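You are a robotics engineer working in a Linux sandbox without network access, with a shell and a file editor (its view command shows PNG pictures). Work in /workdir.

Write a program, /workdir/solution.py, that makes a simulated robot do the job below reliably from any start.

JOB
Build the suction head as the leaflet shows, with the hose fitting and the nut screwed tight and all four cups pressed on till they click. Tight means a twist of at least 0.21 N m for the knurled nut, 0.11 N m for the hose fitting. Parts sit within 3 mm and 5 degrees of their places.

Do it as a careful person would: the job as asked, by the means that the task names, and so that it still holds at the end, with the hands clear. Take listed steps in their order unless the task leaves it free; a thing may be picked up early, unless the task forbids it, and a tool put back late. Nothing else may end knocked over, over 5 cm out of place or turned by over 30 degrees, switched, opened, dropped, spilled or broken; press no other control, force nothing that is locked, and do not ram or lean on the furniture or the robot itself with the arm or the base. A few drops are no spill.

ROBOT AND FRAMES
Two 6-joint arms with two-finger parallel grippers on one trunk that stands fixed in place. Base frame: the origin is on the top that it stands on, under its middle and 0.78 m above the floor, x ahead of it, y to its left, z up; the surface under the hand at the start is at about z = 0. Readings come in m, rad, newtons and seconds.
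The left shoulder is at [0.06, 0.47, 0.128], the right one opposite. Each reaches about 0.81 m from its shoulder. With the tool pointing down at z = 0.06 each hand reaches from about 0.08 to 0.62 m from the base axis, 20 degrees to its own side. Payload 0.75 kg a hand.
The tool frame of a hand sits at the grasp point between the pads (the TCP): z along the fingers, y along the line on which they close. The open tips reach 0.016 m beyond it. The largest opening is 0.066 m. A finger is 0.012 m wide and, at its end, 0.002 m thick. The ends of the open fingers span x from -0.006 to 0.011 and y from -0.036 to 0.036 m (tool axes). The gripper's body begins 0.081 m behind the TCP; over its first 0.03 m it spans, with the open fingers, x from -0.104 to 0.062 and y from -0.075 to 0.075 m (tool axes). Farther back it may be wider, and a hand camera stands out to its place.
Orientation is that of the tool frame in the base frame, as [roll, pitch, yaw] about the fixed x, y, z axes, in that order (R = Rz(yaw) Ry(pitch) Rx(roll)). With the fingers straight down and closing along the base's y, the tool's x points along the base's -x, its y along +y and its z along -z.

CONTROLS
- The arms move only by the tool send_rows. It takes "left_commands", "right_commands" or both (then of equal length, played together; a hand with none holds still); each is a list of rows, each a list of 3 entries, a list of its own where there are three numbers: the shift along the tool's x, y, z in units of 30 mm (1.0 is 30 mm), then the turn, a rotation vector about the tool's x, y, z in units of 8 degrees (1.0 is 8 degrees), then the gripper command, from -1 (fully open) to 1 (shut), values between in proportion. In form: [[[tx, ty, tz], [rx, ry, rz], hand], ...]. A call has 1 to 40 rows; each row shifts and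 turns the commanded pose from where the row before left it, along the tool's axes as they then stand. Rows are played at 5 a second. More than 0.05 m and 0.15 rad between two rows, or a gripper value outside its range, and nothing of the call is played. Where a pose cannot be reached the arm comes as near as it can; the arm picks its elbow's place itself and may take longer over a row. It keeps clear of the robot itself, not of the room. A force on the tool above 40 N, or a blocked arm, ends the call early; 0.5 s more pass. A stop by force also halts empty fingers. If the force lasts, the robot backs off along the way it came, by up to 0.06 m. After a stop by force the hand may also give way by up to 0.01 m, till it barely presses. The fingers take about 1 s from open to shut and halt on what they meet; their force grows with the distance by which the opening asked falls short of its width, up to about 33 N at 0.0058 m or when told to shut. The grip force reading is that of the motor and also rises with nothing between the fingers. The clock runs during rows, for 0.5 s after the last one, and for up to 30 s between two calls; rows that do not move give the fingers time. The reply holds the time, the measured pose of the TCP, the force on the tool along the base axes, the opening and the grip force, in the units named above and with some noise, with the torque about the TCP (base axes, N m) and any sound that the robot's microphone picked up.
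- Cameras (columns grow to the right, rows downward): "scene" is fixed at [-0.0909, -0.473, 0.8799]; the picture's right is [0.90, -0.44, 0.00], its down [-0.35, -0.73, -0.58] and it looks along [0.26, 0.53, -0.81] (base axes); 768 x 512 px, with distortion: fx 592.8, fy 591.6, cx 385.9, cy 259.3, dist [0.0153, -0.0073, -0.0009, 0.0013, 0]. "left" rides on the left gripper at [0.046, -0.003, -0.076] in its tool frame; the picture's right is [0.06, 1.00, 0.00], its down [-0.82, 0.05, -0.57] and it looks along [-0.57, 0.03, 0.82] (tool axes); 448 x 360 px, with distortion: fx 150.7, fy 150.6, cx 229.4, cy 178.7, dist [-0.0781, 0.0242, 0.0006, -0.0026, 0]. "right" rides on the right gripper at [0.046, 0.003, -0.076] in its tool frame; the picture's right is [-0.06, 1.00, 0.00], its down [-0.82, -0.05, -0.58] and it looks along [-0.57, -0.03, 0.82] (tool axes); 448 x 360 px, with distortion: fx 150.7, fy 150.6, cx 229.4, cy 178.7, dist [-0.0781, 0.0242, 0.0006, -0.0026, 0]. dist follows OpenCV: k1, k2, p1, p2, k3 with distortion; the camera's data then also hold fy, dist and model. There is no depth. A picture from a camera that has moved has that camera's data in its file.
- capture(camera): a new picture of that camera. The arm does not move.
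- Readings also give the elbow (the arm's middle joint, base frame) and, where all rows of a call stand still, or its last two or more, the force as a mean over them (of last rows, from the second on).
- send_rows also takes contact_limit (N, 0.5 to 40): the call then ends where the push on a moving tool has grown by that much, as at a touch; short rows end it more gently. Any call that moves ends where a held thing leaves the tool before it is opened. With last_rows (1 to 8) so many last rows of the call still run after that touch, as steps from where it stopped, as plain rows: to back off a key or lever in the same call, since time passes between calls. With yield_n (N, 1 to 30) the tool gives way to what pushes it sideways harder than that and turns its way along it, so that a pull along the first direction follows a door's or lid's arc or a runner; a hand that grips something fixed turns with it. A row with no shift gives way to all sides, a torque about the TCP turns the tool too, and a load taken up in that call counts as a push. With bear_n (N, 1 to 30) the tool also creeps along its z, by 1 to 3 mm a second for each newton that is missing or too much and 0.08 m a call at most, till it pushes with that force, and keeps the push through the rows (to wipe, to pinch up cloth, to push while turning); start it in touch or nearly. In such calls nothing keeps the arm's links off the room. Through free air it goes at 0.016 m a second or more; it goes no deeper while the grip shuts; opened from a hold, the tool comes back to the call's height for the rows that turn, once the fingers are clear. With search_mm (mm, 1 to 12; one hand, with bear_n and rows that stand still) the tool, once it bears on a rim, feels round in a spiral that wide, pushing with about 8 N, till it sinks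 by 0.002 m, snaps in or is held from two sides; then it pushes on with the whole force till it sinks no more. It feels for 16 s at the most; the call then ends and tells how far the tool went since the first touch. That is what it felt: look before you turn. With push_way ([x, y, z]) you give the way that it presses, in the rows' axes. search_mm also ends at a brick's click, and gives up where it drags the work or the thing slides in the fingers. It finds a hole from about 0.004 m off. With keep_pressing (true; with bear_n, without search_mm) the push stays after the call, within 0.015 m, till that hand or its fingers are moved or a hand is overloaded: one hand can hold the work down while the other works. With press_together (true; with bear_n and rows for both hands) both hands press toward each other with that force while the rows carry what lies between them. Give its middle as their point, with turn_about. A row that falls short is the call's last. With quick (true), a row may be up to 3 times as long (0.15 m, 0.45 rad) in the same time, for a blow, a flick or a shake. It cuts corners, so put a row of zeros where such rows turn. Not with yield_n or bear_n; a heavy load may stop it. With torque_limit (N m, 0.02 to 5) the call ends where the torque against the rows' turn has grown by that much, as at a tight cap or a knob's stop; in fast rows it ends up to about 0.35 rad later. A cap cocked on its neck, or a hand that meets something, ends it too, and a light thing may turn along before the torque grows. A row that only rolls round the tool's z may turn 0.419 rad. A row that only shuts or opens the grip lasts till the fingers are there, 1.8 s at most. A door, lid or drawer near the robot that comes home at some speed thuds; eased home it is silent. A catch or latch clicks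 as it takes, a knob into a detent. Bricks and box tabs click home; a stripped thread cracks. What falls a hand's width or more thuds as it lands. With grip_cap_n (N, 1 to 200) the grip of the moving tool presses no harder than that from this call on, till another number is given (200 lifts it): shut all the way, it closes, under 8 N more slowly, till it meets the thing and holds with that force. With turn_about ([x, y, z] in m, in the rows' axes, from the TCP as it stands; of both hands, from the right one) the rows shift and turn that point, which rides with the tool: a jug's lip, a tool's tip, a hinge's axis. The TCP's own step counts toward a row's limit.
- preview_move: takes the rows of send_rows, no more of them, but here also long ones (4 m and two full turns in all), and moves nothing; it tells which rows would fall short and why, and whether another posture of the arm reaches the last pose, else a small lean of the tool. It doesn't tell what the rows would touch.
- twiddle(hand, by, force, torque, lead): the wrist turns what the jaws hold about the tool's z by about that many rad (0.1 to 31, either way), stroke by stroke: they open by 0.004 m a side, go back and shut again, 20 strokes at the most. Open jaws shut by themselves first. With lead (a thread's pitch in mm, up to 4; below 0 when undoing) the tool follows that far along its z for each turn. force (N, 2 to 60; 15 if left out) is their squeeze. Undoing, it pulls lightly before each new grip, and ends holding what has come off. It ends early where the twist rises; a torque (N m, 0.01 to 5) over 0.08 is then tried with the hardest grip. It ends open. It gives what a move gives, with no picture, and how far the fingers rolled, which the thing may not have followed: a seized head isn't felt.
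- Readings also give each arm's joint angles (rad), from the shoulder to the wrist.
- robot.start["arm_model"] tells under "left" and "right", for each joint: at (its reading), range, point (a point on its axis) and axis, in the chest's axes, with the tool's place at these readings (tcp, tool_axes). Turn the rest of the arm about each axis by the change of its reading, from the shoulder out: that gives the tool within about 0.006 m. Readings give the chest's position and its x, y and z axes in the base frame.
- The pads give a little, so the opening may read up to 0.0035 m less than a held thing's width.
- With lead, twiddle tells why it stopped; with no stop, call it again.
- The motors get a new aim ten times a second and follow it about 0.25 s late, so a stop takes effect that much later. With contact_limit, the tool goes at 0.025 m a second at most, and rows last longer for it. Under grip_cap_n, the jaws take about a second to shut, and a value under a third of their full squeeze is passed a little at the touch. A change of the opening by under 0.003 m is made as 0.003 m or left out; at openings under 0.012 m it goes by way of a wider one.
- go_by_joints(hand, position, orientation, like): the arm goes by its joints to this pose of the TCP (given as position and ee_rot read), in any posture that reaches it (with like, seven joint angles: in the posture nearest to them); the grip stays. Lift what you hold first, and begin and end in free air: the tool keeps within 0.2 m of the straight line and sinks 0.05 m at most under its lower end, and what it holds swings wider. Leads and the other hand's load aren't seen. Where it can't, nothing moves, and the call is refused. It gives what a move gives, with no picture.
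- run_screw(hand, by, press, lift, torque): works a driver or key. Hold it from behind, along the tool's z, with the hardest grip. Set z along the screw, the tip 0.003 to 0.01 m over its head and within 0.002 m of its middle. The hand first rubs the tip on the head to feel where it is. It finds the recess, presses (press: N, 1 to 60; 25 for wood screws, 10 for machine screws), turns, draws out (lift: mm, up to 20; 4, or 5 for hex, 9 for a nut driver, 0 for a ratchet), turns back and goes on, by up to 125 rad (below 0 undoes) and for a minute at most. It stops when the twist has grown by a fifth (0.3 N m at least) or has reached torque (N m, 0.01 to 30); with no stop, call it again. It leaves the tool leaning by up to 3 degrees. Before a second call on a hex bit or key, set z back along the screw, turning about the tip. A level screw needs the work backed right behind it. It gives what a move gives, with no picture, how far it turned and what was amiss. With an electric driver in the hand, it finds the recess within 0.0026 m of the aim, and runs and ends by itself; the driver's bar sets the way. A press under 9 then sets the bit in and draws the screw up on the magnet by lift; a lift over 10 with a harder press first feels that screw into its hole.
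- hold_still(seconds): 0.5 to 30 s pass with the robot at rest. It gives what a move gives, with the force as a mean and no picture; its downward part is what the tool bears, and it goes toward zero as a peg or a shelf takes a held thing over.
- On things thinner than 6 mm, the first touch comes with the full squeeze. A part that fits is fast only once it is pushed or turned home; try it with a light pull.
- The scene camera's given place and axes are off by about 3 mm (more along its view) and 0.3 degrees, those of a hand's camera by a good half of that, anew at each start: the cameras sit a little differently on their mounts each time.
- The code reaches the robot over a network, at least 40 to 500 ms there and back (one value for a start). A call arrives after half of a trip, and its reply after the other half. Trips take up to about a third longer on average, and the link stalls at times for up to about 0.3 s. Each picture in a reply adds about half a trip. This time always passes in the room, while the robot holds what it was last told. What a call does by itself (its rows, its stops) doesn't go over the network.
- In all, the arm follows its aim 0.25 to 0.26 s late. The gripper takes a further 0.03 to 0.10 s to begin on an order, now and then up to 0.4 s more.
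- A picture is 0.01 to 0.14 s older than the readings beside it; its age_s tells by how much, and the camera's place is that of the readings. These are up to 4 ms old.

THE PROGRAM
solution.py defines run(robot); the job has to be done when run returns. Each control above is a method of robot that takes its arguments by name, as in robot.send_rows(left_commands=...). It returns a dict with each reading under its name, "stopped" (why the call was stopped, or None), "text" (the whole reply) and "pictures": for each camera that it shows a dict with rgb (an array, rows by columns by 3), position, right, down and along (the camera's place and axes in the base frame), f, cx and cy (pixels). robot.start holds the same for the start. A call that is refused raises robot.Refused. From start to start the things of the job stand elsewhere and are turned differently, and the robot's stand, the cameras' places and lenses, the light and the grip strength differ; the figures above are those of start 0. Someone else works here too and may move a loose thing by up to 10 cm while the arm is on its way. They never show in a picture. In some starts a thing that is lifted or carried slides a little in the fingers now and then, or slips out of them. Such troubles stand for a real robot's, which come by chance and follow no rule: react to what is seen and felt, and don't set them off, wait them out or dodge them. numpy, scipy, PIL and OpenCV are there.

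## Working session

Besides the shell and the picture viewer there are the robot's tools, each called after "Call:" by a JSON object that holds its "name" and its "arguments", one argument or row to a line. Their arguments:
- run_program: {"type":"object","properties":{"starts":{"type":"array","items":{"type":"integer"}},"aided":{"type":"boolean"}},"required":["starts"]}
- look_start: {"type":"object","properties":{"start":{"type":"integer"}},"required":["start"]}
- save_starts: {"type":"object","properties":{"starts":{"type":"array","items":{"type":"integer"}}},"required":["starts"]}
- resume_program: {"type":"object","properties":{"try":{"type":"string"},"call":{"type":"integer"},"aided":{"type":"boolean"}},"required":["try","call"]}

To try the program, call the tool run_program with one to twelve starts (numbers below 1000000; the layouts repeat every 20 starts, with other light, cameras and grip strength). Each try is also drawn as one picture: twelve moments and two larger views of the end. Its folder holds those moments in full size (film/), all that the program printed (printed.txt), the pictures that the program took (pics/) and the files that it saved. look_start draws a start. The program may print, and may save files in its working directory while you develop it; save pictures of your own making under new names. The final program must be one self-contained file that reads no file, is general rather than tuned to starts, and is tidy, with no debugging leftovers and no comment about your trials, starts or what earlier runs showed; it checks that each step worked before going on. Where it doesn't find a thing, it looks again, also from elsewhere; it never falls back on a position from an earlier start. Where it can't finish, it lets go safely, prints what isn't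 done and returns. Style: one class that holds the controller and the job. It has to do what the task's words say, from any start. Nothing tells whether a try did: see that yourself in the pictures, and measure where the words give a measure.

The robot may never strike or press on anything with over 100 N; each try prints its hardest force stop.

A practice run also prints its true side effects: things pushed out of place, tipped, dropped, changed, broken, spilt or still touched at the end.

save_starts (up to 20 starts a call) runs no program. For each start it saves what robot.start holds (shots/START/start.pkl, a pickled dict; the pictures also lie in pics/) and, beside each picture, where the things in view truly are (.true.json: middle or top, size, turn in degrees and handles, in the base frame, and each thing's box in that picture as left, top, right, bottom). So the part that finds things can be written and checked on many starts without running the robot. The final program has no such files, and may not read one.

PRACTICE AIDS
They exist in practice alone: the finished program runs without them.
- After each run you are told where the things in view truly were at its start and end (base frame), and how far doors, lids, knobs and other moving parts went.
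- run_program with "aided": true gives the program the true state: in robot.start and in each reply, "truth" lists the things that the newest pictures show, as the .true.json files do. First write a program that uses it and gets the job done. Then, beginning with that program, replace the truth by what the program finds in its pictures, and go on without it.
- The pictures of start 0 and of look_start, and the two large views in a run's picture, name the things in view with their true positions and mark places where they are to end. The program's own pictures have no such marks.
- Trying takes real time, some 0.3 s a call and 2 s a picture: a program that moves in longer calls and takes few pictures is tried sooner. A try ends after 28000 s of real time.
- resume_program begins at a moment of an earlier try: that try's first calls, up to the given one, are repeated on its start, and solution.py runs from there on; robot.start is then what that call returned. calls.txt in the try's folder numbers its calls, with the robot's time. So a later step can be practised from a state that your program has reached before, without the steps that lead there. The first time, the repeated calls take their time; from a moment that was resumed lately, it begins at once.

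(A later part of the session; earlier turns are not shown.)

```bash
cd /workdir && cat src/d_move.py src/e_look.py
```

```text
    # ------------------------------------------------------------ moving

    def reading_for(self, arm, T):
        """The pose that the arm reads when its tool truly is at T."""
        goal = T
        for _ in range(3):
            q = inverse(arm, goal)
            if np.isnan(q).any():
                raise RuntimeError(f'a pose is out of reach of the {arm.name} arm')
            goal = moved(goal, step_to(T, self.true_tool(arm, q, goal)))
        return goal

    @staticmethod
    def load(arm):
        return 0 if arm.held is None else arm.held.how.weight

    def command_for(self, arm, q, push=0.0):
        """The pose to command for the soft arm to come to rest at joint angles, pushing down with a force."""
        T, axes, points = forward(arm, q)
        torque = gravity(arm, q) + (push - self.load(arm)) * np.cross(axes, T[:3, 3] - points) @ EZ
        return forward(arm, q - SOFTNESS * torque)[0]

    def sync(self, arm):
        """Sets the commanded pose to where the arm is, after a call that left it unknown."""
        T = self.command_for(arm, arm.q)
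        self.read(self.robot.go_by_joints(
            hand=arm.name, position=T[:3, 3].tolist(), orientation=Rotation.from_matrix(T[:3, :3]).as_euler('xyz').tolist(),
            like=np.insert(arm.q * arm.signs, 2, 0).tolist()))
        arm.command, arm.synced = T, True

    def rebase(self, arm):
        arm.command, arm.synced = arm.base, False

    def send(self, arm, commands, **options):
        """Plays commanded poses as rows. Gives the last reply."""
        rows = []
        for goal in commands:
            step = step_to(goal, arm.command)
            rolls = norm(np.cross(step[:3], arm.command[:3, 2])) < 1e-8
            parts = 1 + int(max(norm(step[:3]) / (0.415 if rolls else 0.145), norm(step[3:]) / 0.048))
            for _ in range(parts):
                R = arm.command[:3, :3]
                rows.append([(step[3:] @ R / parts / 0.03).tolist(), (step[:3] @ R / parts / (8 * DEG)).round(7).tolist(),
                             float(np.clip(1 - 2 * arm.asked / OPEN, -1, 1))])
                arm.command = moved(arm.command, step / parts)
        for first in range(0, len(rows), 40):
            reply = self.read(self.robot.send_rows(**{arm.name + '_commands': rows[first:first + 40]}, **options))
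            reply['cut'] = bool(reply['stopped']) or any('out of reach' in key for key in reply)
            if reply['cut'] or 'bear_n' in options:
                self.rebase(arm)
                break
        if arm.held is not None and arm.gap < arm.held.how.gaps[0] - 2 * MM:
            thing, arm.held = arm.held, None
            self.lose(thing)
            raise RuntimeError(f'the {thing.kind} slipped out of the fingers')
        return reply

    def nudge(self, arm, step, rows=5, **options):
        """Turns and shifts the commanded pose evenly, along the base's axes."""
        start = arm.command
        return self.send(arm, [moved(start, step * min(k / rows, 1)) for k in range(1, rows + 2)], **options)

    def glide(self, arm, T, rows=5, **options):
        """Moves the tool straight to a true pose."""
        q = inverse(arm, self.reading_for(arm, T))
        return self.nudge(arm, step_to(moved(self.command_for(arm, q), arm.offset), arm.command), rows, **options)

    def push(self, arm, force, rows=5):
        """Pushes down with about that force on what the tool touches."""
        return self.nudge(arm, step_to(moved(self.command_for(arm, arm.q, force), arm.offset), arm.command), rows)

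    def roll(self, arm, turn, pace, sink=0.0, **options):
        """Turns the tool about its own axis, by pace radians a row, after a step along that axis."""
        angles = np.linspace(0, turn, 2 + int(abs(turn) / pace))
        return self.send(arm, [arm.command @ pose(rot(EZ * a), EZ * sink) for a in angles], **options)

    def approach(self, arm, goal, heights):
        """Comes down to heights (mm) over the pose that goal() gives; each stage makes up for the last one's error."""
        for height in heights:
            T = shifted(goal(), EZ * height * MM)
            reply = self.glide(arm, T)
            if reply['cut'] or reply[arm.name + '_force'][2] > 6 + FRICTION / norm((T[:3, 3] - arm.shoulder)[:2]):
                raise RuntimeError(f'the {arm.name} hand met something')
            self.correct(arm, step_to(T, self.where(arm)))
        return step_to(T, self.where(arm))

    @staticmethod
    def correct(arm, error):
        arm.offset = np.clip(arm.offset + 0.6 * error, -spread(2, 16), spread(2, 16))

    def ease(self, arm):
        """Takes back most of the command's lead, so that the hand doesn't creep on."""
        arm.offset = 0.4 * arm.offset
        self.push(arm, 0, 1)

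    def shake(self, arm, T, force, radius):
        """Circles round a true pose while pushing down; that frees the joints and finds a hole."""
        centre = moved(self.command_for(arm, inverse(arm, self.reading_for(arm, T)), force), arm.offset)
        radii = radius * np.minimum(np.sin(np.linspace(0, np.pi, 20)) * 3, 1)
        self.send(arm, [shifted(centre, r * rot(EZ * k * 0.75)[0]) for k, r in enumerate(radii)])

    def rise(self, arm, height):
        return self.nudge(arm, np.r_[0, 0, 0, EZ * (height + (8 + 3 * self.load(arm)) * MM)], 5 + self.load(arm))

    def clearance(self, poses, points, ignore=(), radii=0.0):
        """For each pose, how far the points that ride on it stay from the work area's bounds and from all things."""
        world = apply(poses, points)
        result = ((world @ FENCE[:, :3].T + FENCE[:, 3]).min(-1) - radii).min(-1)
        for thing in self.things:
            if thing not in ignore and not any(arm.held in (thing, thing.parent) for arm in self.arms if arm.held):
                T = self.where(thing)
                near = distance(thing.shape, apply(inv(T), poses[:, :3, 3]), 0) < norm(points).max() + 0.06
                if near.any():
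                    gaps = distance(thing.shape, apply(inv(T), world[near]), 0.02 + np.max(radii)) - radii
                    result[near] = np.minimum(result[near], gaps.min(-1))
        return result

    def hand_clearance(self, poses, gap, ignore=()):
        points = hand_points(gap)
        wrist = np.outer([-165, -200], EZ) * MM
        radii = np.r_[np.where(points[:, 2] < -0.08, 3 * MM, 0), 0.04, 0.04]
        return self.clearance(poses, np.vstack([points, wrist]), ignore, radii)

    def comfort(self, arm, poses):
        """Joint angles of poses, and how far inside the arm's range they are, in radians."""
        q = inverse(arm, poses)
        margins = np.concatenate([q - arm.limits[:, 0] - RESERVE, arm.limits[:, 1] - RESERVE - q,
                                  q[..., 4:5] - STRAIGHT_WRIST, q[..., 2:3] - arm.bend - 0.3], -1)
        return q, np.nan_to_num(margins.min(-1), nan=-1)

    def doubt(self, poses):
        """How near tool poses are to those at which something went wrong."""
        return sum(np.exp(-(norm(poses[..., :3, 3] - T[:3, 3]) / 0.06) ** 2
                          - ((poses[..., :3, :3] - T[:3, :3]) ** 2).sum((-1, -2)) / 0.6) for T in self.bad_poses)

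    def route(self, arm, goal, offsets):
        """Joint angles on a way to a read pose: straight out by an offset, on by the joints, and straight in."""
        pace = 0.5 if self.load(arm) else arm.pace
        out, back = (inverse(arm, np.array([shifted(T, offset * k)
                                            for k in np.linspace(0, 1, 2 + int(norm(offset) / 0.022 / pace))]))
                     for T, offset in zip((arm.base, goal), offsets))
        ends = np.vstack([out[1:], back])
        if not ((ends > arm.limits[:, 0]) & (ends < arm.limits[:, 1])).all():
            return None
        fine = np.linspace(out[-1], back[-1], 200)
        poses = forward(arm, fine)[0]
        turn = norm(np.diff(poses[:, :3, :3], axis=0).reshape(-1, 9)) / np.sqrt(2)
        rows = np.r_[0, np.cumsum(np.maximum(norm(np.diff(poses[:, :3, 3], axis=0)) / 0.04, turn / 0.13))] / pace
        middle = fine[np.searchsorted(rows, np.linspace(0, rows[-1], int(rows[-1]) + 2)[1:-1])]
        path = np.vstack([arm.q, out[1:], middle, back[::-1]])
        path = path[np.r_[abs(np.diff(path, axis=0)).max(1) > 1e-6, True]]
        return path if abs(np.diff(path, axis=0)).max(initial=0) < 1.5 else None

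    def spare_room(self, arm, path):
        """By how much the hand and its load keep more room on a way than they need; less will do near its ends."""
        dense = np.vstack([np.linspace(a, b, 3, endpoint=False) for a, b in zip(path, path[1:])] + [path[-1:]])
        poses = forward(arm, dense)[0] @ inv(arm.base) @ self.where(arm)
        room, points = self.hand_clearance(poses, max(arm.gap, arm.asked)), np.zeros((1, 3))
        if arm.held is not None:
            points = apply(self.between(arm, arm.held), arm.held.shape.skin)
            room = np.minimum(room, self.clearance(poses, points))
        track = apply(poses, points)
        from_ends = np.minimum(*(norm(track - end).max(1) for end in track[[0, -1]]))
        needed = np.minimum((18 + 3 * self.load(arm)) * MM, min(room[0], room[-1]) - 3 * MM + 0.3 * from_ends)
        return (room - needed).min()

    def best_route(self, arm, goal):
        """A way over what stands between the hand and a read pose; failing that, one of many ways round it."""
        ends = np.array([arm.base[:3, 3], goal[:3, 3]])
        over = [np.maximum(height - ends[:, 2:], 0) * EZ + inward * unit((arm.shoulder - ends) * [1, 0.5, 0])
                for height, inward in ((0, 0), (0.08, 0), (0.12, 0), (0.16, 0.04), (0.2, 0.1), (0.24, 0.18))]
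        around = np.random.default_rng(len(self.bad_poses)).uniform([-0.05, -0.1, 0], [0.15, 0.1, 0.14], (80, 2, 3))
        best = -0.01, None
        for k, offsets in enumerate(over + list(around)):
            path = self.route(arm, goal, offsets)
            spare = -1 if path is None else self.spare_room(arm, path)
            if spare > best[0]:
                best = spare, path
            if best[0] >= (0 if k < len(over) - 1 else -4 * MM):
                break
        if best[1] is None:
            raise RuntimeError(f'no free way for the {arm.name} arm')
        self.note('route', k, best[0] * 1000) if k > 4 else None
        return best[1]

    def travel(self, arm, T):
        """Moves through free air to a true pose. Under a heavy load the joints' friction may stop it on the way."""
        self.target = T
        for _ in range(5 if self.load(arm) else 1):
            if not arm.synced:
                self.sync(arm)
            path = self.best_route(arm, self.reading_for(arm, T))
            arm.offset, arm.parked = DESCENT, False
            if not self.send(arm, [self.command_for(arm, q) for q in [*path[1:], path[-1]]])['cut']:
                return
        arm.pace = 0.4
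        raise RuntimeError(f'the {arm.name} arm was stopped on its way')

    def park(self, arm):
        if not arm.parked:
            self.travel(arm, pose(rot(-np.sign(arm.shoulder[1]) * 0.3 * EZ) @ DOWN, arm.shoulder + [0.2, 0, 0.11]))
            arm.parked = True

    def make_way(self, arm):
        self.park(self.arms[arm is self.arms[0]])

    def set_jaws(self, arm, gap, **options):
        """Opens or shuts the fingers while the arm stands still. Gives the opening that they reach."""
        arm.asked = gap
        self.send(arm, [arm.command] * 2, **options)
        return arm.gap

    # ------------------------------------------------------------ looking

    def observe(self, camera):
        """Takes a picture and fits the large things to it, leaving out those that it doesn't show in their places."""
        view, arm = self.snap(camera), camera.parent
        if arm is not None and arm.held is None and camera.checks < 3:
            before = self.x.copy(), self.P
            (_, share), = self.fit(Record(**{**vars(view), 'clear': view.free, 'maps': {}}), [arm.fingers])
            if share > 0.7:
                camera.checks += 1
            else:
                self.x, self.P = before
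        things = [thing for thing in self.slabs if not thing.lost]
        view.scores = dict.fromkeys(self.slabs, (0, 0.0))
        while things:
            before = self.x.copy(), self.P
            scores = self.fit(view, things)
            view.scores.update(zip(things, scores))
            misfit = [(0.55 - share) * min(count, 60) for count, share in scores]
            if max(misfit) <= 0:
                break
            self.x, self.P = before
            things.pop(np.argmax(misfit))
        view.eye = self.between(self.board, camera)
        self.take_white(view)
        view.maps = {}
        self.note('   seen', *[f'{t.kind} {count}:{share:.2f}' for t, (count, share) in view.scores.items()])
        return view

    def check(self, arm, *things):
        """Takes a picture, and fails where it shows that one of the things is not where it should be."""
        view = self.observe(arm.camera)
        for thing in things:
            if thing in self.parts:
                size, share, _ = self.shown([view], thing, spread(1, 1.2))
                there = size < 60 or share > 0.15
            else:
                there = self.confirm(view, thing)
            if not there:
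                if thing.seat is not None and not thing.fast:
                    thing.aim, thing.seat = thing.seat, None
                raise RuntimeError(f'the {thing.kind} is not where it was')
        return view

    def shown(self, views, part, sigma):
        """The length of a part's edges in pictures, the share of them that is seen, and the pose that fits."""
        patches = self.patches(views, part.kind, self.colour_spot(part), [part])
        _, share, T = self.match(patches, part.shape, self.where(part), sigma, (1.5, 1, 0, 0))
        size = sum(self.evidence(patch, part.shape, T, T[None], 0)[1] for patch in patches)
        self.note('   shows', part.kind, round(size), round(share, 2), step_to(T, self.where(part))[3:] * 1000)
        return size, share, T

    def confirm(self, view, thing):
        """Whether a picture allows that a large thing is at its place, or near it."""
        def pooled(scores):
            counts, shares = np.transpose(scores)
            return counts.sum(), counts @ shares / max(counts.sum(), 1)

        group = [slab for slab in self.slabs if slab is thing or slab.parent is thing is self.block]
        count, share = pooled([view.scores[slab] for slab in group])
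        if count < 40 or share > 0.5:
            return True
        before = self.x.copy(), self.P.copy()
        self.loosen(thing, spread(3, [6, 6, 3]) if thing.parent in self.arms else spread([0.5, 0.5, 3], [6, 6, 0.5]))
        count, share = pooled(self.fit(view, group))
        self.note('   refit', thing.kind, count, share)
        if share < 0.65:
            self.x, self.P = before
        return share >= 0.65 or thing is self.board

    def viewpoint(self, arm, point, side, ignore):
        """The best tool pose for a close look at a point; side sets the camera off to one side."""
        yaw, tilt, span = (a.ravel() for a in np.meshgrid(np.arange(-180, 180, 15) * DEG, np.arange(-10, 41, 10) * DEG,
                                                           [0.125, 0.15, 0.18, 0.23]))
        poses = np.tile(np.eye(4), (len(yaw), 1, 1))
        R = poses[:, :3, :3] = turns(2, yaw) @ DOWN @ turns(1, -tilt)
        eyes = point - span[:, None] * (R @ unit(np.array([-0.1, side, 1])))
        poses[:, :3, 3] = eyes - R @ arm.camera.base[:3, 3]
        q, comfort = self.comfort(arm, poses)
        merit = np.minimum(comfort, 0.25) - 4 * span - 0.3 * abs(tilt) - 0.15 * abs(q - arm.q).max(1) - self.doubt(poses)
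        for thing in self.things:
            if thing not in ignore:
                back = inv(self.where(thing))
                merit -= 0.5 * hides(thing.shape, apply(back, point), apply(back, eyes), 3 * MM)
        for k in np.argsort(-np.where(comfort > 0.1, merit, -9))[:150]:
            if comfort[k] > 0.1 and self.hand_clearance(poses[k:k + 1], OPEN)[0] > 0.015:
                return poses[k]
        raise RuntimeError('a place cannot be looked at')

    def nearest_arm(self, thing):
        return min(self.arms, key=lambda arm: norm(arm.shoulder - self.where(thing)[:3, 3]))

    def close_looks(self, arm, point, ignore):
        views = []
        self.make_way(arm)
        arm.asked = OPEN
        for side in (-0.35, 0.35):
            self.travel(arm, self.viewpoint(arm, point, side, ignore))
            views.append(self.observe(arm.camera))
        return views

    def survey(self, attempt):
        """Pictures of the whole work area from all cameras; each attempt takes them from other places."""
        for arm in self.arms:
            arm.asked = OPEN
            self.park(arm)
        for thing in self.slabs:
            thing.guess = 0.3, None
        views = [self.seek_slabs(self.scene)]
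        middle = 0 if self.board.lost else self.where(self.board)[1, 3]
        for arm in self.arms:
            side = np.sign(arm.shoulder[1])
            for x, y, z, yaw, tilt in SURVEY:
                T = pose(rot(EZ * side * (yaw - 30 * (attempt % 3)) * DEG) @ DOWN @ rot(-EY * tilt * DEG),
                         [x, side * (y + 0.05 * (attempt % 2)) + middle, z + 0.015 * (attempt % 3)])
                if self.comfort(arm, T)[1] > 0.06 and self.hand_clearance(T[None], OPEN)[0] > 0.01:
                    self.travel(arm, T)
                    views.append(self.seek_slabs(arm.camera))
            self.park(arm)
        for thing in self.slabs:
            if thing.lost and thing.guess[1] is not None:
                self.put(thing, self.board, thing.guess[1], spread(2, 4))
        return views

    def seek_slabs(self, camera):
        """Takes a picture and searches it for the large things that are lost."""
        view = self.observe(camera)
        for thing, heights, sigma in ((self.board, [6], spread([0.05, 0.05, 1], [6, 6, 0.1])),
                                      (self.gasket, [17], spread([0.1, 0.1, 2], [6, 6, 0.2])),
                                      (self.plate, [22], spread([0.1, 0.1, 2], [6, 6, 0.2])),
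                                      (self.block, [37], spread([3, 3, 2], [6, 6, 3]))):
            if thing.lost and (thing is self.board or not self.board.lost):
                if thing.misses and thing in (self.gasket, self.plate):
                    heights, sigma = np.array([6, 14, 30]) + thing.shape.high[2] / MM, spread([5, 5, 3], 6)
                self.find_slab(view, thing, np.array(heights) * MM, sigma)
                if thing is not self.board:
                    self.loosen(thing, spread(0.3, 1.0))
        view.eye, view.maps = self.between(self.board, camera), {}
        return view

    def search(self, views, kind):
        """Looks in pictures for the lost parts of a kind; places where they proved not to be come last."""
        def trust(point):
            return 0.3 ** sum(norm(point - T[:3, 3]) < 0.03 for part in lost for T in part.misses)

        lost = [part for part in self.parts if part.kind == kind and part.lost]
        known = [t for t in self.things if t.kind in ('backdrop', 'trunk', 'foot') or t in self.parts and not t.lost]
        spots = self.spots(views, kind, known + self.slabs[1:] * (kind == 'nut')) if lost else []
        found = []
        for point, strength in sorted(spots, key=lambda spot: -spot[1] * trust(spot[0]))[:len(lost) + 3]:
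            merit, share, T = self.fit_part(views, kind, point, lost)
            self.note('spot', kind, point * 1000, round(strength, 2), round(merit), round(share, 2), round(angle(T[:3, 2], EZ) / DEG))
            if share * strength ** 0.3 > (0.06 if kind == 'fitting' else 0.1):
                found.append((share * strength ** 0.5 * trust(point), T))
        for _, T in sorted(found, key=lambda item: -item[0]):
            taken = [part for part in self.parts if not part.lost
                     and distance(part.shape, apply(inv(self.where(part)) @ T, SHAPES[kind].skin)).min() < -2 * MM]
            if lost and not taken:
                part = lost.pop()
                part.parent, part.base, part.lost = self.board, inv(self.where(self.board)) @ T, False

    def colour_spot(self, part):
        return apply(self.where(part), part.shape.coloured.middle)

    def inspect(self, thing):
        """Takes two close looks at a loose thing and corrects its pose. Tells whether it is there."""
        arm = self.nearest_arm(thing)
        if thing in self.slabs:
            self.loosen(thing, spread([0.3, 0.3, 1], [2, 2, 0.3]))
            views = self.close_looks(arm, self.where(thing)[:3, 3], [thing])
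            view = views[-1]
            return (self.confirm(view, thing) and max(view.scores[thing][0] for view in views) > 30
                    and self.colour_share(view, thing, likeness(view.image, view.wood, thing.kind)) > 0.2)
        views = self.close_looks(arm, self.colour_spot(thing), [thing])
        merit, share, T = self.fit_part(views, thing.kind, self.colour_spot(thing), [thing], self.where(thing))
        self.note('inspect', thing.kind, round(merit), round(share, 2), T[:3, 3] * 1000, step_to(T, self.where(thing))[3:] * 1000, round(angle(T[:3, 2], EZ) / DEG))
        thing.base = inv(self.where(thing.parent)) @ T
        return share > 0.21

    def locate(self, thing):
        """Makes sure of where a loose thing is; if it is not there, searches for it from more and more places."""
        for attempt in range(11):
            if not thing.lost:
                try:
                    if self.inspect(thing):
                        return
                except RuntimeError:
                    self.lose(thing)
                    raise
                self.lose(thing)
            if attempt % 2 == 0:
                views = self.survey(attempt // 2)
            if thing in self.parts:
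                self.search(views, thing.kind)
        raise RuntimeError(f'the {thing.kind} was not found')

    def note(self, *words):
        pass
```

```bash
cd /workdir && cat src/f_plan.py
```

```text
    # ------------------------------------------------------------ planning grasps

    def grips(self, thing, tilts):
        """Tool poses in a thing's frame: rows by tilt against its axis (and by shift), columns by turn about it."""
        if thing in self.parts:
            poses = pointing(tilts, np.arange(0, 360, 10) * DEG) @ pose(p=-PAD if len(tilts) > 1 else -PAD * EZ)
            return shifted(poses, thing.how.height * EZ)
        poses = pointing(tilts, [0, np.pi]) @ pose(p=-PAD)
        poses[..., 2, 3] = thing.how.height - (poses[..., 2, :3] @ hand_points(0).T).min(-1)
        return np.vstack([shifted(poses, (thing.shape.middle + np.outer([1, -1], shift * EX)) * EX)
                          for shift in (0, -0.025, 0.025)])

    def rate(self, arm, poses, gap, ignore, lift=0.0):
        """The merit of tool poses for taking or leaving a thing; below -5 where they can't be used."""
        flat = poses.reshape(-1, 4, 4)
        q, comfort = self.comfort(arm, flat)
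        comfort = np.minimum(comfort, self.comfort(arm, shifted(flat, 0.05 * EZ))[1])
        merit = np.full(len(flat), -9.0)
        good = np.flatnonzero((comfort > 0.06) & (flat[:, 2, 2] < -0.4))
        if len(good):
            good = good[self.hand_clearance(shifted(flat[good], lift * EZ), gap, ignore) > 0.3 * MM]
        if len(good):
            room = np.min([self.hand_clearance(shifted(flat[good], z * EZ), gap, ignore) for z in (0.006, 0.024, 0.045)], 0)
            merit[good] = (np.minimum(room, 0.008) / 0.008 + 2 * np.minimum(comfort[good], 0.3) - 9 * (room < 1.5 * MM)
                           - 0.8 * (1 + flat[good, 2, 2]) - 0.04 * abs(q[good, 5]) - 0.05 * abs(q[good, 3])
                           - 1.5 * np.tanh(0.7 * self.doubt(flat[good])))
        return merit.reshape(poses.shape[:-2])

    def rate_grips(self, arm, thing, poses):
        return self.rate(arm, poses, thing.how.opening, [thing], (5 if thing in self.slabs else 1.5) * MM)

    def plan(self, thing, goals, tilts):
        """The best way to take a thing and to set it at one of the goals with the same grip.

        All things but the block may arrive turned about their own axis, as far as their shape allows.
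        """
        grips, best = self.grips(thing, tilts), None
        cost = abs(tilts) * (0 if tilts is ALL_TILTS else 0.5)
        if thing in self.slabs:
            cost = np.r_[4 * cost, 4 * cost + 1, 4 * cost + 1]
        for arm in self.arms:
            take = self.rate_grips(arm, thing, self.where(thing) @ grips)
            if thing is self.fitting:
                take -= 0.3 * (np.arange(36) % 6 != 3)
            rows = np.flatnonzero(take.max(1) > -5)
            for goal in goals if len(rows) else ():
                leave = self.rate_grips(arm, thing, goal @ grips[rows])
                merit = (take[rows] - cost[rows, None])[:, :, None] + leave[:, None]
                if thing is self.block:
                    merit -= 9 * (1 - np.eye(2))
                k, first, last = np.unravel_index(merit.argmax(), merit.shape)
                if merit.max() > (best.merit if best else -4):
                    grip = grips[rows[k], first]
                    best = Record(merit=merit.max(), arm=arm, grip=grip, goal=goal @ grips[rows[k], last] @ inv(grip))
        return best

    def plan_if(self, supposed, T, thing, goals, tilts):
        """The plan that there would be if something lay at another pose."""
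        base, supposed.base = supposed.base, inv(self.where(supposed.parent)) @ T
        if supposed.slot is not None:
            supposed.base = moved(supposed.base, -self.x[supposed.slot])
        way = self.plan(thing, goals, tilts)
        supposed.base = base
        return way

    def gap_between(self, part, form, T):
        """How far a part is from a shape at a pose."""
        return distance(form, apply(inv(T) @ self.where(part), part.shape.skin), 0.1).min()

    def loose_parts(self):
        return [part for part in self.parts if not part.lost and part.seat is None]

    def upright(self, part):
        return angle(self.where(part)[:3, 2], EZ) < 8 * DEG

    def free_spots(self, part, near, avoid):
        """Upright poses on the board with room round them, the nearest to a point first; avoid is a shape and its pose."""
        xs, ys = np.meshgrid(np.arange(-0.105, 0.11, 0.015), np.arange(-0.3, 0.31, 0.015))
        poses = self.where(self.board) @ np.array([pose(p=[x, y, self.board_top]) for x, y in zip(xs.flat, ys.flat)])
        points = np.vstack([ring(0, 0, z, r, 12)[:, :3] for z, r in ((7, 14), (7, 28), (18, 28))])
        poses = poses[self.clearance(poses, points, [part]) > 5 * MM]
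        if avoid:
            poses = poses[distance(avoid[0], apply(inv(avoid[1]), poses[:, :3, 3]), 0.1) > 0.07]
        chosen = []
        for T in poses[np.argsort(norm(poses[:, :3, 3] - near))]:
            if all(norm(T[:3, 3] - other[:3, 3]) > 0.04 for other in chosen):
                chosen.append(T)
        return chosen[:16]

    def plan_touch(self, thing, tilts, offset=np.zeros(3)):
        """The best way to set the shut fingertips on a thing's top and to move them on by an offset."""
        T = self.where(thing)
        plumb = apply(T, thing.shape.middle) + np.outer(np.arange(0, 0.04, 0.25 * MM), EZ)
        top = plumb[np.argmax(distance(thing.shape, apply(inv(T), plumb)) > 0)]
        poses = shifted(pointing(tilts, np.arange(0, 360, 30) * DEG) @ pose(p=-FINGERTIP), top).reshape(-1, 4, 4)
        merits = np.array([np.minimum(*(self.rate(arm, at, 0, [thing], 2 * MM) for at in (poses, shifted(poses, offset))))
                           for arm in self.arms])
        side, k = np.unravel_index(merits.argmax(), merits.shape)
        return Record(arm=self.arms[side], grip=inv(T) @ poses[k]) if merits.max() > -5 else None

    def roll_range(self, arm, part):
        """The lowest and highest angle of the last joint to which the open hand can roll without touching anything."""
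        angles = np.arange(-2.7, 2.71, 0.1)
        poses = np.array([shifted(self.where(arm), -EZ * 2 * MM) @ pose(rot(EZ * (a - arm.q[5]))) for a in angles])
        blocked = angles[self.hand_clearance(poses, part.how.opening, [part, self.block, self.plate]) < 5 * MM]
        return max(blocked[blocked < arm.q[5]] + 0.1, default=-2.7), min(blocked[blocked > arm.q[5]] - 0.1, default=2.7)

    # ------------------------------------------------------------ taking and leaving

    def reach_round(self, arm, thing, grip):
        """Brings the open fingers down round a thing, making sure on the way that it is still there."""
        def goal():
            return self.where(thing) @ grip

        self.make_way(arm)
        arm.asked = thing.how.opening
        self.travel(arm, shifted(goal(), EZ * 0.04))
        self.check(arm, thing)
        self.approach(arm, goal, (24, 14))
        self.check(arm, thing)
        error = self.approach(arm, goal, (7, 3, 0))
        self.note('reach', thing.kind, arm.name, 'error', error * 1000)
        self.ease(arm)

    def touch(self, arm, thing, grip):
        """Brings the shut fingertips down on a thing."""
        def goal():
            return self.where(thing) @ grip

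        self.make_way(arm)
        arm.asked = 30 * MM
        self.travel(arm, shifted(goal(), EZ * 0.03))
        self.check(arm, self.block, thing)
        arm.asked = 0
        self.approach(arm, goal, (18, 10, 5, 2))
        self.glide(arm, shifted(goal(), -EZ * 3 * MM))

    def shut(self, arm, thing):
        gap = self.set_jaws(arm, 0, grip_cap_n=thing.how.squeeze)
        if not thing.how.gaps[0] < gap < thing.how.gaps[1]:
            raise RuntimeError(f'the {thing.kind} is not in the fingers ({gap})')

    def take(self, arm, thing, grip):
        """Grips a thing and lifts it. The thin gasket is taken a little deeper at each new attempt."""
        self.reach_round(arm, thing, shifted(grip, -EZ * MM * min(thing.attempts, 2) * (thing is self.gasket)))
        thing.attempts += 1
        self.shut(arm, thing)
        thing.home = self.where(thing)
        self.hand_over(thing, arm)
        arm.held, T = thing, thing.base
        centre = apply(T, thing.how.height * EZ)
        turn = swing(T[:3, 1], T[:3, 1] * EY) if thing in self.slabs else swing(T[:3, 2], T[:3, 2] * [1, 0, 1])
        thing.base = pose(turn, centre * [1, 0, 1]) @ shifted(T, -centre)
        self.note('take', thing.kind, 'gap', arm.gap, 'centred by', centre[1] * 1000)
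        self.view_load(arm)
        self.rise(arm, 0.04)

    def view_load(self, arm, *others):
        """Looks how the held thing lies in the fingers."""
        thing = arm.held
        if thing in self.slabs:
            self.loosen(thing, spread([0.3, 1.5, 0.3], [1.5, 0.2, 1.5]))
            view = self.check(arm, thing, *others)
            T = self.between(arm, thing)
            self.note('   load', thing.kind, T[:3, 3] * 1000, T[:2, 2] / DEG)
            return view
        view = self.check(arm, *others)
        R, T = self.where(arm)[:3, :3], self.where(thing)
        root = np.kron(np.eye(2), R) * spread([0, 4, 0], [2.5, 0.3, 2.5])
        patches = self.patches([view], thing.kind, self.colour_spot(thing), [thing])
        _, share, found = self.match(patches, thing.shape, T, root, (2, 1.5, 1, 0, 0, 0))
        step = step_to(found, T)
        self.note('   load', thing.kind, round(share, 2), 'turn %.1f' % (step[:3] @ R[:, 1] / DEG), step[3:] @ R * 1000)
        return view

    def line_up(self, arm, base, seat, entry):
        """Brings the held thing to just above a pose in another thing's frame. Gives what yields the tool's goal."""
        def goal():
            return self.where(base) @ seat @ inv(self.between(arm, arm.held))

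        over = shifted(goal(), EZ * (entry + 0.022))
        if arm.held in self.slabs and base is self.block:
            side = self.where(base)[:3, 1] * np.sign(self.where(base)[:3, 1] @ (arm.shoulder - over[:3, 3]))
            self.travel(arm, shifted(over, 0.045 * side))
            self.view_load(arm, base, *[stem for stem in self.stems if stem.seat is not None])
        self.travel(arm, over)
        self.view_load(arm, base)
        self.approach(arm, goal, entry / MM + np.array([14, 8]))
        self.view_load(arm, base)
        miss = self.approach(arm, goal, entry / MM + np.array([4.5, 2]))
        self.note('line up', arm.held.kind, miss[:3] / DEG, miss[3:] * 1000)
        return goal

    def sink(self, arm, goal, depth, entry):
        """Lowers the held thing to a height over its goal, shaking it where it sticks. Gives the way that is left."""
        def height():
            return (self.where(arm) - goal())[2, 3]

        stuck = 0
        while height() > depth + MM and stuck < (4 if height() > depth + 3.5 * MM else 1):
            before = height()
            if not stuck:
                self.glide(arm, shifted(goal(), EZ * max(before - 6 * MM, depth - 2 * MM)))
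            if before - height() < 2 * MM and height() > depth + MM:
                on_rim = height() > entry - 3 * MM
                self.shake(arm, shifted(goal(), EZ * height()), min(3 + 2 * stuck, 7), (3 + (0.4 + on_rim) * stuck) * MM)
                error = step_to(shifted(goal(), EZ * min(before, height())), self.where(arm))
                self.correct(arm, error if height() > entry - 3 * MM else error * np.r_[0, 0, 0, EZ])
                self.note('shake', stuck, 'from', before * 1000, 'to', height() * 1000, self.between(self.block, arm.held)[:3, 3] * 1000)
            stuck = 0 if before - height() > 1.5 * MM else stuck + 1
        self.note('sunk', arm.held.kind, height() * 1000, depth * 1000)
        return height() - depth

    def release(self, arm, parent):
        thing = arm.held
        self.ease(arm)
        self.hand_over(thing, parent)
        arm.held = None
        self.set_jaws(arm, thing.how.opening)
        self.rise(arm, 0.04)

    def set_down(self, arm, T):
        """Sets the held thing down on the board."""
        goal = self.line_up(arm, self.board, inv(self.where(self.board)) @ T, 0)
        self.glide(arm, shifted(goal(), -EZ * 2 * MM))
        thing = arm.held
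        self.release(arm, self.board)
        if thing in self.slabs:
            self.loosen(thing, spread(1, 2))

    def move(self, thing, goals, tilts):
        """Takes a thing to the first of some places on the board that it can be taken to. Tells whether it could."""
        for first in range(0, len(goals), 4):
            way = self.plan(thing, goals[first:first + 4], tilts)
            if way:
                self.note('move', thing.kind, way.arm.name, way.merit, angle(way.grip[:3, 2], -EZ) / DEG, way.goal[:3, 3] * 1000)
                self.take(way.arm, thing, way.grip)
                self.set_down(way.arm, way.goal)
                return True
        return False

    def handy_places(self, part, avoid):
        """Poses near the arms: on its side where the part can be stood up from there, and then upside down."""
        spots = [T for arm in self.arms
                 for T in self.free_spots(part, arm.shoulder * [1, 0.5, 0] + 0.26 * EX, avoid)[:2]]
        rated = []
        for spot in spots:
            for yaw, tilt in [(yaw, 90) for yaw in range(0, 360, 45)] + [(0, 180)] * (180 in part.shape.rests):
                T = spot @ pose(rot(EZ * yaw * DEG) @ rot(EY * tilt * DEG)) @ pose(p=-part.shape.middle)
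                T = self.dropped(part.shape, T, [part])
                way = self.plan_if(part, T, part, [spot], TILTS[::3])
                if way or tilt == 180:
                    rated.append(((way.merit if way else -9) - norm(T[:3, 3] - self.where(part)[:3, 3]), T))
        return [T for _, T in sorted(rated, key=lambda item: -item[0])]

    def stand_up(self, part, near, avoid=None):
        """Stands a part up near a point, or puts it where that is easier. Tells whether it could."""
        return (self.move(part, self.free_spots(part, near, avoid), TILTS)
                or self.move(part, self.handy_places(part, avoid), ALL_TILTS))

    def slides(self, thing, tilts):
        """Level offsets by which a thing can slide freely to where it can be taken, the best first."""
        T, ways = self.where(thing), turns(2, np.arange(0, 360, 15) * DEG)[..., 0]
        offsets = ways[:, None] * np.arange(5, 95, 5)[:, None] * MM
        track = shifted(np.tile(T, (offsets.size // 3, 1, 1)), offsets.reshape(-1, 3) + 2.5 * MM * EZ)
        touching = min(self.clearance(shifted(T, 2.5 * MM * EZ)[None], thing.shape.skin, [thing])[0] - 0.3 * MM, 0)
        free = self.clearance(track, thing.shape.skin, [thing]).reshape(len(ways), -1) > touching
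        offsets = offsets[np.logical_and.accumulate(free, 1)]
        if thing in self.parts:
            offsets = offsets[norm(offsets) > 0.018][::5]
        grips = T @ self.grips(thing, tilts)
        grips = grips[grips[..., 2, 2] < -0.9]
        if not len(offsets) * len(grips):
            return []
        poses = shifted(np.tile(grips, (len(offsets), 1, 1, 1)), offsets[:, None])
        merit = np.max([self.rate_grips(arm, thing, poses).max(1) for arm in self.arms], 0) - 10 * norm(offsets)
        return [offsets[k] for k in np.argsort(-merit) if merit[k] > -5]

    def make_room(self, thing, goals, tilts):
        """Takes away a part that keeps the hand from a thing, or draws the thing aside. Tells whether it could."""
        T = self.where(thing)
        near = [part for part in self.loose_parts() if part is not thing and self.gap_between(part, thing.shape, T) < 0.05]
        return (any(self.plan_if(part, NOWHERE, thing, goals, tilts) and self.clear_away(part, thing.shape, T) for part in near)
                or thing is not self.block and any(self.drag(thing, offset) for offset in self.slides(thing, tilts))
                or any(self.clear_away(part, thing.shape, T) for part in near))

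    def clear_away(self, part, form, T):
        """Takes a part away from a shape at a pose. Tells whether it could."""
        self.locate(part)
        return self.stand_up(part, self.where(part)[:3, 3], (form, T))

    def drag(self, thing, offset):
        """Draws a thing along what it lies on, with the shut fingertips on its top. Tells whether it could."""
        way = self.plan_touch(thing, SLIGHT_TILTS[::2], offset)
        if way:
            self.note('drag', thing.kind, way.arm.name, offset * 1000)
            self.touch(way.arm, thing, way.grip)
            self.push(way.arm, 10 if thing is self.plate else 3)
            self.nudge(way.arm, np.r_[0, 0, 0, offset + 4 * MM * unit(offset)], 12)
            self.rise(way.arm, 0.04)
            thing.base = shifted(thing.base, offset @ self.where(thing.parent)[:3, :3] * (1 if thing in self.slabs else 0.6))
            if thing in self.slabs:
                self.loosen(thing, spread([1, 1, 5], [6, 6, 1]))
        return bool(way)
```

```bash
cd /workdir && cat src/g_job.py; cat full.py; cat inj.py
```

```text
    # ------------------------------------------------------------ the steps of the leaflet

    def assembly(self):
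        return [thing for thing in self.things if self.block in (thing, thing.parent)]

    def block_suits(self, T):
        """Whether the block would lie level and firm at a pose, with both arms able to work on it."""
        corners = apply(inv(self.where(self.board)) @ T, np.array([(x, y, 0) for x in (-95, 130) for y in (-18, 18)]) * MM)
        return (angle(T[:3, 2], EZ) < 1.5 * DEG and (abs(corners[:, :2]) < self.board.shape.high[:2]).all()
                and all(self.plan_if(self.block, T, thing, [T @ pose(p=EZ * thing.how.seat)], SLIGHT_TILTS)
                        for thing in (self.gasket, self.plate) if thing.seat is None))

    def block_places(self):
        """Poses for the block on the board, the best first, each with the loose parts that are in its way."""
        B = self.where(self.board)
        poses = np.array([B @ pose(rot(EZ * yaw * DEG), [x, y - B[1, 3], self.board_top - self.block.shape.low[2]])
                          for x in np.arange(-0.095, 0.011, 0.015) for y in np.arange(-0.1, 0.07, 0.015)
                          for yaw in (-100, -90, -80, 80, 90, 100)])
        poses = poses[self.clearance(poses, self.block.shape.skin + 10 * MM * EZ, self.parts + self.assembly()) > 7 * MM]
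        places, now = [], self.where(self.block)
        for T in poses:
            in_way = [part for part in self.loose_parts()
                      if self.gap_between(part, self.block.shape, T) < (0.012 if self.upright(part) else 0.03)]
            reach = max(norm((T[:3, 3] - arm.shoulder)[:2]) for arm in self.arms)
            places.append((reach + 0.07 * len(in_way) + 0.1 * abs(T[0, 0]) + 2 * max(0, 0.2 - T[0, 3])
                           + 0.02 * angle(T[:3, 0], now[:3, 0]), T, in_way))
        return [place[1:] for place in sorted(places, key=lambda place: place[0])]

    def settle_block(self):
        """Moves the block to a level place between the arms, unless it lies at one."""
        for _ in range(8):
            self.locate(self.block)
            self.note('block at', self.where(self.block)[:3, 3] * 1000, self.where(self.block)[:2, 2] / DEG)
            self.block_ready = self.block_suits(self.where(self.block))
            if self.block_ready:
                return
            places = self.block_places()[:40]
            for T, in_way in places:
                if self.plan(self.block, [T], SLIGHT_TILTS) and self.block_suits(T):
                    if all(self.clear_away(part, self.block.shape, T) for part in in_way):
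                        self.move(self.block, [T], SLIGHT_TILTS)
                        break
            else:
                if not self.make_room(self.block, [T for T, _ in places[:8]], SLIGHT_TILTS):
                    break
        raise RuntimeError('the block has no good place')

    def fetch(self, thing, x):
        """Takes a thing in a grip with which it can be put on the block at x. Gives the arm and the thing's seat."""
        tilts = NO_TILT if thing.how.pitch else SLIGHT_TILTS if thing in self.slabs else TILTS
        for _ in range(6):
            self.locate(thing)
            seat, upright = self.where(self.block) @ pose(p=[x * MM, 0, thing.how.seat]), self.upright(thing)
            way = self.plan(thing, [seat], tilts) if upright or thing.kind not in ('fitting', 'nut', 'cup') else None
            if way:
                self.note('fetch', thing.kind, way.arm.name, way.merit, angle(way.grip[:3, 2], -EZ) / DEG)
                seat = inv(self.where(self.block)) @ way.goal
                self.take(way.arm, thing, way.grip)
                return way.arm, seat
            if thing in self.slabs:
                better = self.block_ready = self.make_room(thing, [seat], tilts)
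            else:
                better = (self.stand_up(thing, seat[:3, 3] if upright else (seat + self.where(thing))[:3, 3] / 2)
                          or self.make_room(thing, self.handy_places(thing, None)[:8], ALL_TILTS))
            if not better:
                break
        raise RuntimeError(f'the {thing.kind} cannot be brought to its place')

    def mount(self, thing, x):
        """Puts a thing in its place on the block; one with a thread is only started on it."""
        arm, seat = self.fetch(thing, x)
        how, thing.aim, thing.turned = thing.how, seat, 0.0
        for _ in range(3):
            goal = self.line_up(arm, self.block, seat, how.entry)
            depth = how.start
            if thing is self.gasket:
                depth = max(0, FINGERTIP[2] - self.between(arm, thing)[2, 3])
            left = self.sink(arm, goal, depth, how.entry)
            if left < how.slack:
                break
            self.note('RETRY', thing.kind, left * 1000)
            self.rise(arm, how.entry - depth - left + 0.02)
            self.shaken(2)
        else:
            raise RuntimeError(f'the {thing.kind} does not go on')
        if how.pitch:
            start = arm.q[5]
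            self.roll(arm, min(self.roll_range(arm, thing)[1] - start, 2.5), 0.2, MM, torque_limit=0.1)
            thing.turned = arm.q[5] - start
        self.release(arm, self.block)
        self.shaken(1)
        if thing in self.slabs:
            self.loosen(thing, spread(1, 2))
        else:
            turn = thing.base[:3, :3]
            thing.base = pose(swing(turn[:, 2], EZ) @ turn, seat[:3, 3] + depth * EZ)
        self.check(arm, thing)
        if thing in self.slabs and not self.is_down(thing):
            raise RuntimeError(f'the {thing.kind} is not down')
        thing.aim, thing.seat = None, seat

    def is_down(self, slab):
        T = self.between(self.block, slab)
        error = T[:3, 3] - slab.how.seat * EZ
        self.note('mounted', slab.kind, T[:2, 2] / DEG, T[1, 0] / DEG, error * 1000)
        return norm(error[:2]) < 6 * MM and abs(error[2]) < 2.5 * MM and max(abs(T[1:3, 0])) < 2 * DEG

    def make_sure(self, thing):
        """Looks closely whether a thing sits at the place to which it was brought."""
        if thing in self.slabs:
            self.put(thing, self.block, thing.aim, spread(1.5, 2.5))
            there = self.inspect(thing)
            sits = there and self.is_down(thing)
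        else:
            height = max(0, thing.how.start - thing.turned * thing.how.pitch / (2 * np.pi))
            thing.parent, thing.base, thing.lost = self.block, shifted(thing.aim, height * EZ), False
            views = self.close_looks(self.nearest_arm(thing), self.colour_spot(thing), [thing])
            sits = there = self.shown(views, thing, spread([1, 1, 20], [1, 1, 1.5]))[1] > 0.24
        self.note('make sure', thing.kind, there, sits)
        thing.aim, thing.seat = None, thing.aim if sits else None
        if not there:
            self.lose(thing)

    def shaken(self, amount):
        """The block and the board may have shifted a little."""
        self.loosen(self.block, amount * spread([0, 0, 0.6], [1.2, 1.2, 0]))
        self.loosen(self.board, amount * spread([0, 0, 0.05], [0.3, 0.3, 0]))

    def tighten(self, part):
        """Runs a started part down its thread, stroke by stroke, and tightens it slowly with the block held down."""
        way = self.plan(part, [self.where(part)], NO_TILT)
        if way is None:
            raise RuntimeError(f'the {part.kind} cannot be reached')
        arm, how, seated, stops = way.arm, part.how, False, 0
        lead = how.pitch / (2 * np.pi)
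        self.reach_round(arm, part, shifted(way.grip, 1.5 * MM * EZ))
        lowest = self.where(arm)[2, 3] - (part.base - part.seat)[2, 3]
        low, high = self.roll_range(arm, part)
        while stops < (1 if part.turned * lead > 0.85 * how.start else 3):
            if part.turned * lead > 2 * how.start:
                part.seat = None
                raise RuntimeError(f'the {part.kind} is not on its thread')
            self.roll(arm, -((arm.q[5] - low) // (60 * DEG)) * 60 * DEG, 0.41)
            self.shut(arm, part)
            start, room = arm.q[5], high - arm.q[5]
            if seated:
                self.push(arm, 12)
                reply = self.roll(arm, min(room, 0.95), 0.025, torque_limit=how.twist)
            else:
                sink = np.clip(self.where(arm)[2, 3] - lowest, 0, room * lead)
                reply = self.roll(arm, room, 0.14, sink, torque_limit=0.07)
            stopped, twist = 'torque grew' in (reply['stopped'] or ''), -arm.base[:3, 2] @ reply[arm.name + '_ft_torque']
            part.turned += max(arm.q[5] - start, 0.1)
            part.base = shifted(part.base, -EZ * min((arm.q[5] - start) * lead, (part.base - part.seat)[2, 3]))
            self.note('stroke', seated, stopped, 'turned %.2f total %.2f twist %.2f' % (arm.q[5] - start, part.turned, twist), 'gap', arm.gap, self.between(self.block, arm)[:3, 3] * 1000)
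            if seated and not reply['cut']:
                self.push(arm, 0, 2)
            self.set_jaws(arm, arm.gap + 12 * MM)
            stops = stops + 1 if seated and stopped else 0
            seated = stopped or seated and abs(twist) > 0.15
        part.fast = True
        turn = self.between(self.block, arm)[:3, :3] @ way.grip[:3, :3].T
        part.base = pose(swing(turn[:, 2], EZ) @ turn, part.seat[:3, 3])
        self.rise(arm, 0.04)
        self.shaken(4)
        self.check(arm, self.block)

    def press(self, cup):
        """Presses a cup on with the shut fingers, harder and harder till it clicks."""
        way = self.plan_touch(cup, NO_TILT)
        if way is None:
            raise RuntimeError('a cup cannot be reached')
        arm = way.arm
        self.touch(arm, cup, way.grip)
        for force in range(14, 50, 5):
            self.sounds.clear()
            reply = self.push(arm, force, 3)
            self.note('press', force, reply[arm.name + '_force'], self.between(self.block, arm)[:3, 3] * 1000)
            if reply['cut'] or any('snap' in sound for sound in self.sounds):
                break
        cup.fast = any('snap' in sound for sound in self.sounds)
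        self.push(arm, 0, 2)
        self.rise(arm, 0.03)
        self.shaken(1)
        if not cup.fast:
            raise RuntimeError('the cup does not click')

    def mount_next(self, parts, side):
        """Mounts the loose part that lies farthest to one side on the free place farthest to that side."""
        def turn(part):
            _, y, z = self.where(part)[:3, 3]
            return side * y + 2 * (z > 0.03) - 9 * part.lost

        free = [x for x in BORES if all(part.seat is None or abs(part.seat[0, 3] / MM - x) > 9 for part in parts)]
        self.mount(max((part for part in parts if part.seat is None), key=turn),
                   max(free, key=lambda x: side * x * self.where(self.block)[1, 0]))

    def press_next(self):
        self.press(min((cup for cup in self.cups if not cup.fast), key=lambda cup: self.where(cup)[1, 3]))

    def find_all(self, attempts=3):
        """Searches for all that is lost, from more places while something is missing."""
        for attempt in range(attempts):
            if any(thing.lost for thing in self.slabs + self.parts):
                views = self.survey(attempt)
                for kind in () if self.board.lost or self.block.lost else ('stem', 'cup', 'nut', 'fitting'):
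                    self.search(views, kind)
        self.surveyed = not any(thing.lost for thing in self.slabs)
        if not self.surveyed:
            raise RuntimeError('the board and the large parts were not all found')

    def draw_back(self):
        """Puts down what a hand holds, lets go, and draws the hands back."""
        for arm in self.arms:
            if arm.held is not None:
                self.put_back(arm)
            if not arm.parked:
                self.set_jaws(arm, min(max(arm.gap + 12 * MM, arm.asked), OPEN))
                if self.where(arm)[2, 3] < 0.16:
                    self.rise(arm, 0.05)
                self.park(arm)

    def put_back(self, arm):
        """Sets the held thing down where it was taken or, failing that, on what is under it."""
        thing = arm.held
        try:
            self.rise(arm, max(0.01, 0.12 - self.where(arm)[2, 3]))
            self.set_down(arm, thing.home)
            thing.aim = None
        except (RuntimeError, self.robot.Refused):
            if arm.held is not None:
                self.nudge(arm, np.r_[0, 0, 0, -EZ * self.where(arm)[2, 3]], 30, contact_limit=12)
                self.release(arm, self.board)
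                self.lose(thing)

    def recover(self):
        """After a trouble: frees the hands, and makes sure again of where things are."""
        self.draw_back()
        self.shaken(4)
        view = self.seek_slabs(self.scene)
        if not self.block.lost and not self.confirm(view, self.block) and not self.inspect(self.block):
            self.lose(self.block)
        if self.block.lost and self.surveyed:
            self.locate(self.block)
        for thing in self.things:
            if thing.aim is not None:
                self.make_sure(thing)
        self.find_all(1)

    def steps_left(self):
        """The steps of the leaflet that are not done, in their order."""
        def loose(*things):
            return any(thing.seat is None for thing in things)

        steps = ((not self.surveyed, 'find the parts', self.find_all),
                 (not self.block_ready, 'lay the block ready', self.settle_block),
                 (loose(self.fitting), 'put in the hose fitting', lambda: self.mount(self.fitting, PORT)),
                 (not self.fitting.fast, 'tighten the hose fitting', lambda: self.tighten(self.fitting)),
                 (loose(self.gasket), 'lay on the gasket', lambda: self.mount(self.gasket, 0)),
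                 (loose(*self.stems), 'put in the stems', lambda: self.mount_next(self.stems, -1)),
                 (loose(self.plate), 'lay on the clamp plate', lambda: self.mount(self.plate, 0)),
                 (loose(self.nut), 'put on the nut', lambda: self.mount(self.nut, 0)),
                 (not self.nut.fast, 'tighten the nut', lambda: self.tighten(self.nut)),
                 (loose(*self.cups), 'put on the cups', lambda: self.mount_next(self.cups, 1)),
                 (not all(cup.fast for cup in self.cups), 'press on the cups', self.press_next))
        return [(name, step) for left, name, step in steps if left]

    def attempt(self, *actions):
        """Runs actions. Gives what went wrong, or None."""
        try:
            for action in actions:
                action()
        except Exception as trouble:
            self.note('TROUBLE', trouble if isinstance(trouble, RuntimeError) else 'CRASH ' + __import__('traceback').format_exc())
            self.bad_poses.append(self.target)
            return str(trouble)
        return None

    def run(self):
        trouble, failures = None, []
        while self.steps_left() and len(failures) < 40:
            name, step = self.steps_left()[0]
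            if failures.count(name) > 12:
                break
            self.mark('recover' if trouble else name)
            trouble = self.attempt(self.recover if trouble else step)
            failures += [name] * bool(trouble)
        for _ in range(3):
            if self.attempt(self.draw_back) is None:
                break
        if self.steps_left():
            print(f'Not done: {", ".join(name for name, _ in self.steps_left())}. Last trouble: {trouble}.')
        else:
            print('The suction head is built.')
import sys,shutil,importlib.util,traceback,os; sys.path.insert(0,'/workdir')
os.environ['OPENBLAS_NUM_THREADS']='1'; os.environ['OMP_NUM_THREADS']='1'
shutil.copy('/workdir/job.py','job_used.py')
import job,wrap,cv2
cv2.setNumThreads(1)
def run(robot):
    R=wrap.Proxy(robot); J=wrap.dev_class(job)(R)
    try: J.run()
    except Exception: R.log('CRASH',traceback.format_exc()); print('CRASH')
    finally: wrap.finish(R)
import sys,shutil,traceback,os,re; sys.path.insert(0,'/workdir')
os.environ['OPENBLAS_NUM_THREADS']='1'; os.environ['OMP_NUM_THREADS']='1'
shutil.copy('/workdir/job.py','job_used.py')
import job,wrap,cv2,numpy as np
cv2.setNumThreads(1)
K=int(re.search(r'start(\d+)',os.getcwd()).group(1)); rng=np.random.default_rng(K)
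todo=dict(gasket=K%2,plate=1,stem=K%3==0,nut=K%3==1,cup=K%3==2)
class Inj(wrap.dev_class(job)):
    def travel(s,arm,T):
        th=arm.held
        if th is not None and todo.get(th.kind,0)>0:
            todo[th.kind]-=1
            if not arm.synced: s.sync(arm)
            path=s.best_route(arm,s.reading_for(arm,T)); f=min(rng.uniform(.3,1.15),1); k=max(1,int(f*len(path)))
            s.send(arm,[s.command_for(arm,q) for q in path[1:k+1]]); arm.parked=False
            s.note('INJECT',th.kind,f,s.where(th)[:3,3]*1000); arm.held=None
            s.set_jaws(arm,min(arm.gap+.012,job.OPEN)); s.set_jaws(arm,0); s.lose(th)
            raise RuntimeError(f'the {th.kind} was dropped on purpose')
        return super().travel(arm,T)
    fails=0
    def attempt(s,*a):
        r=super().attempt(*a); s.fails+=bool(r) and 'on purpose' not in r
        if s.fails>9: raise KeyboardInterrupt
        return r
def run(robot):
    R=wrap.Proxy(robot); J=Inj(R)
    try: J.run()
    except BaseException: R.log('CRASH',traceback.format_exc()); print('CRASH')
    finally: wrap.finish(R)
```

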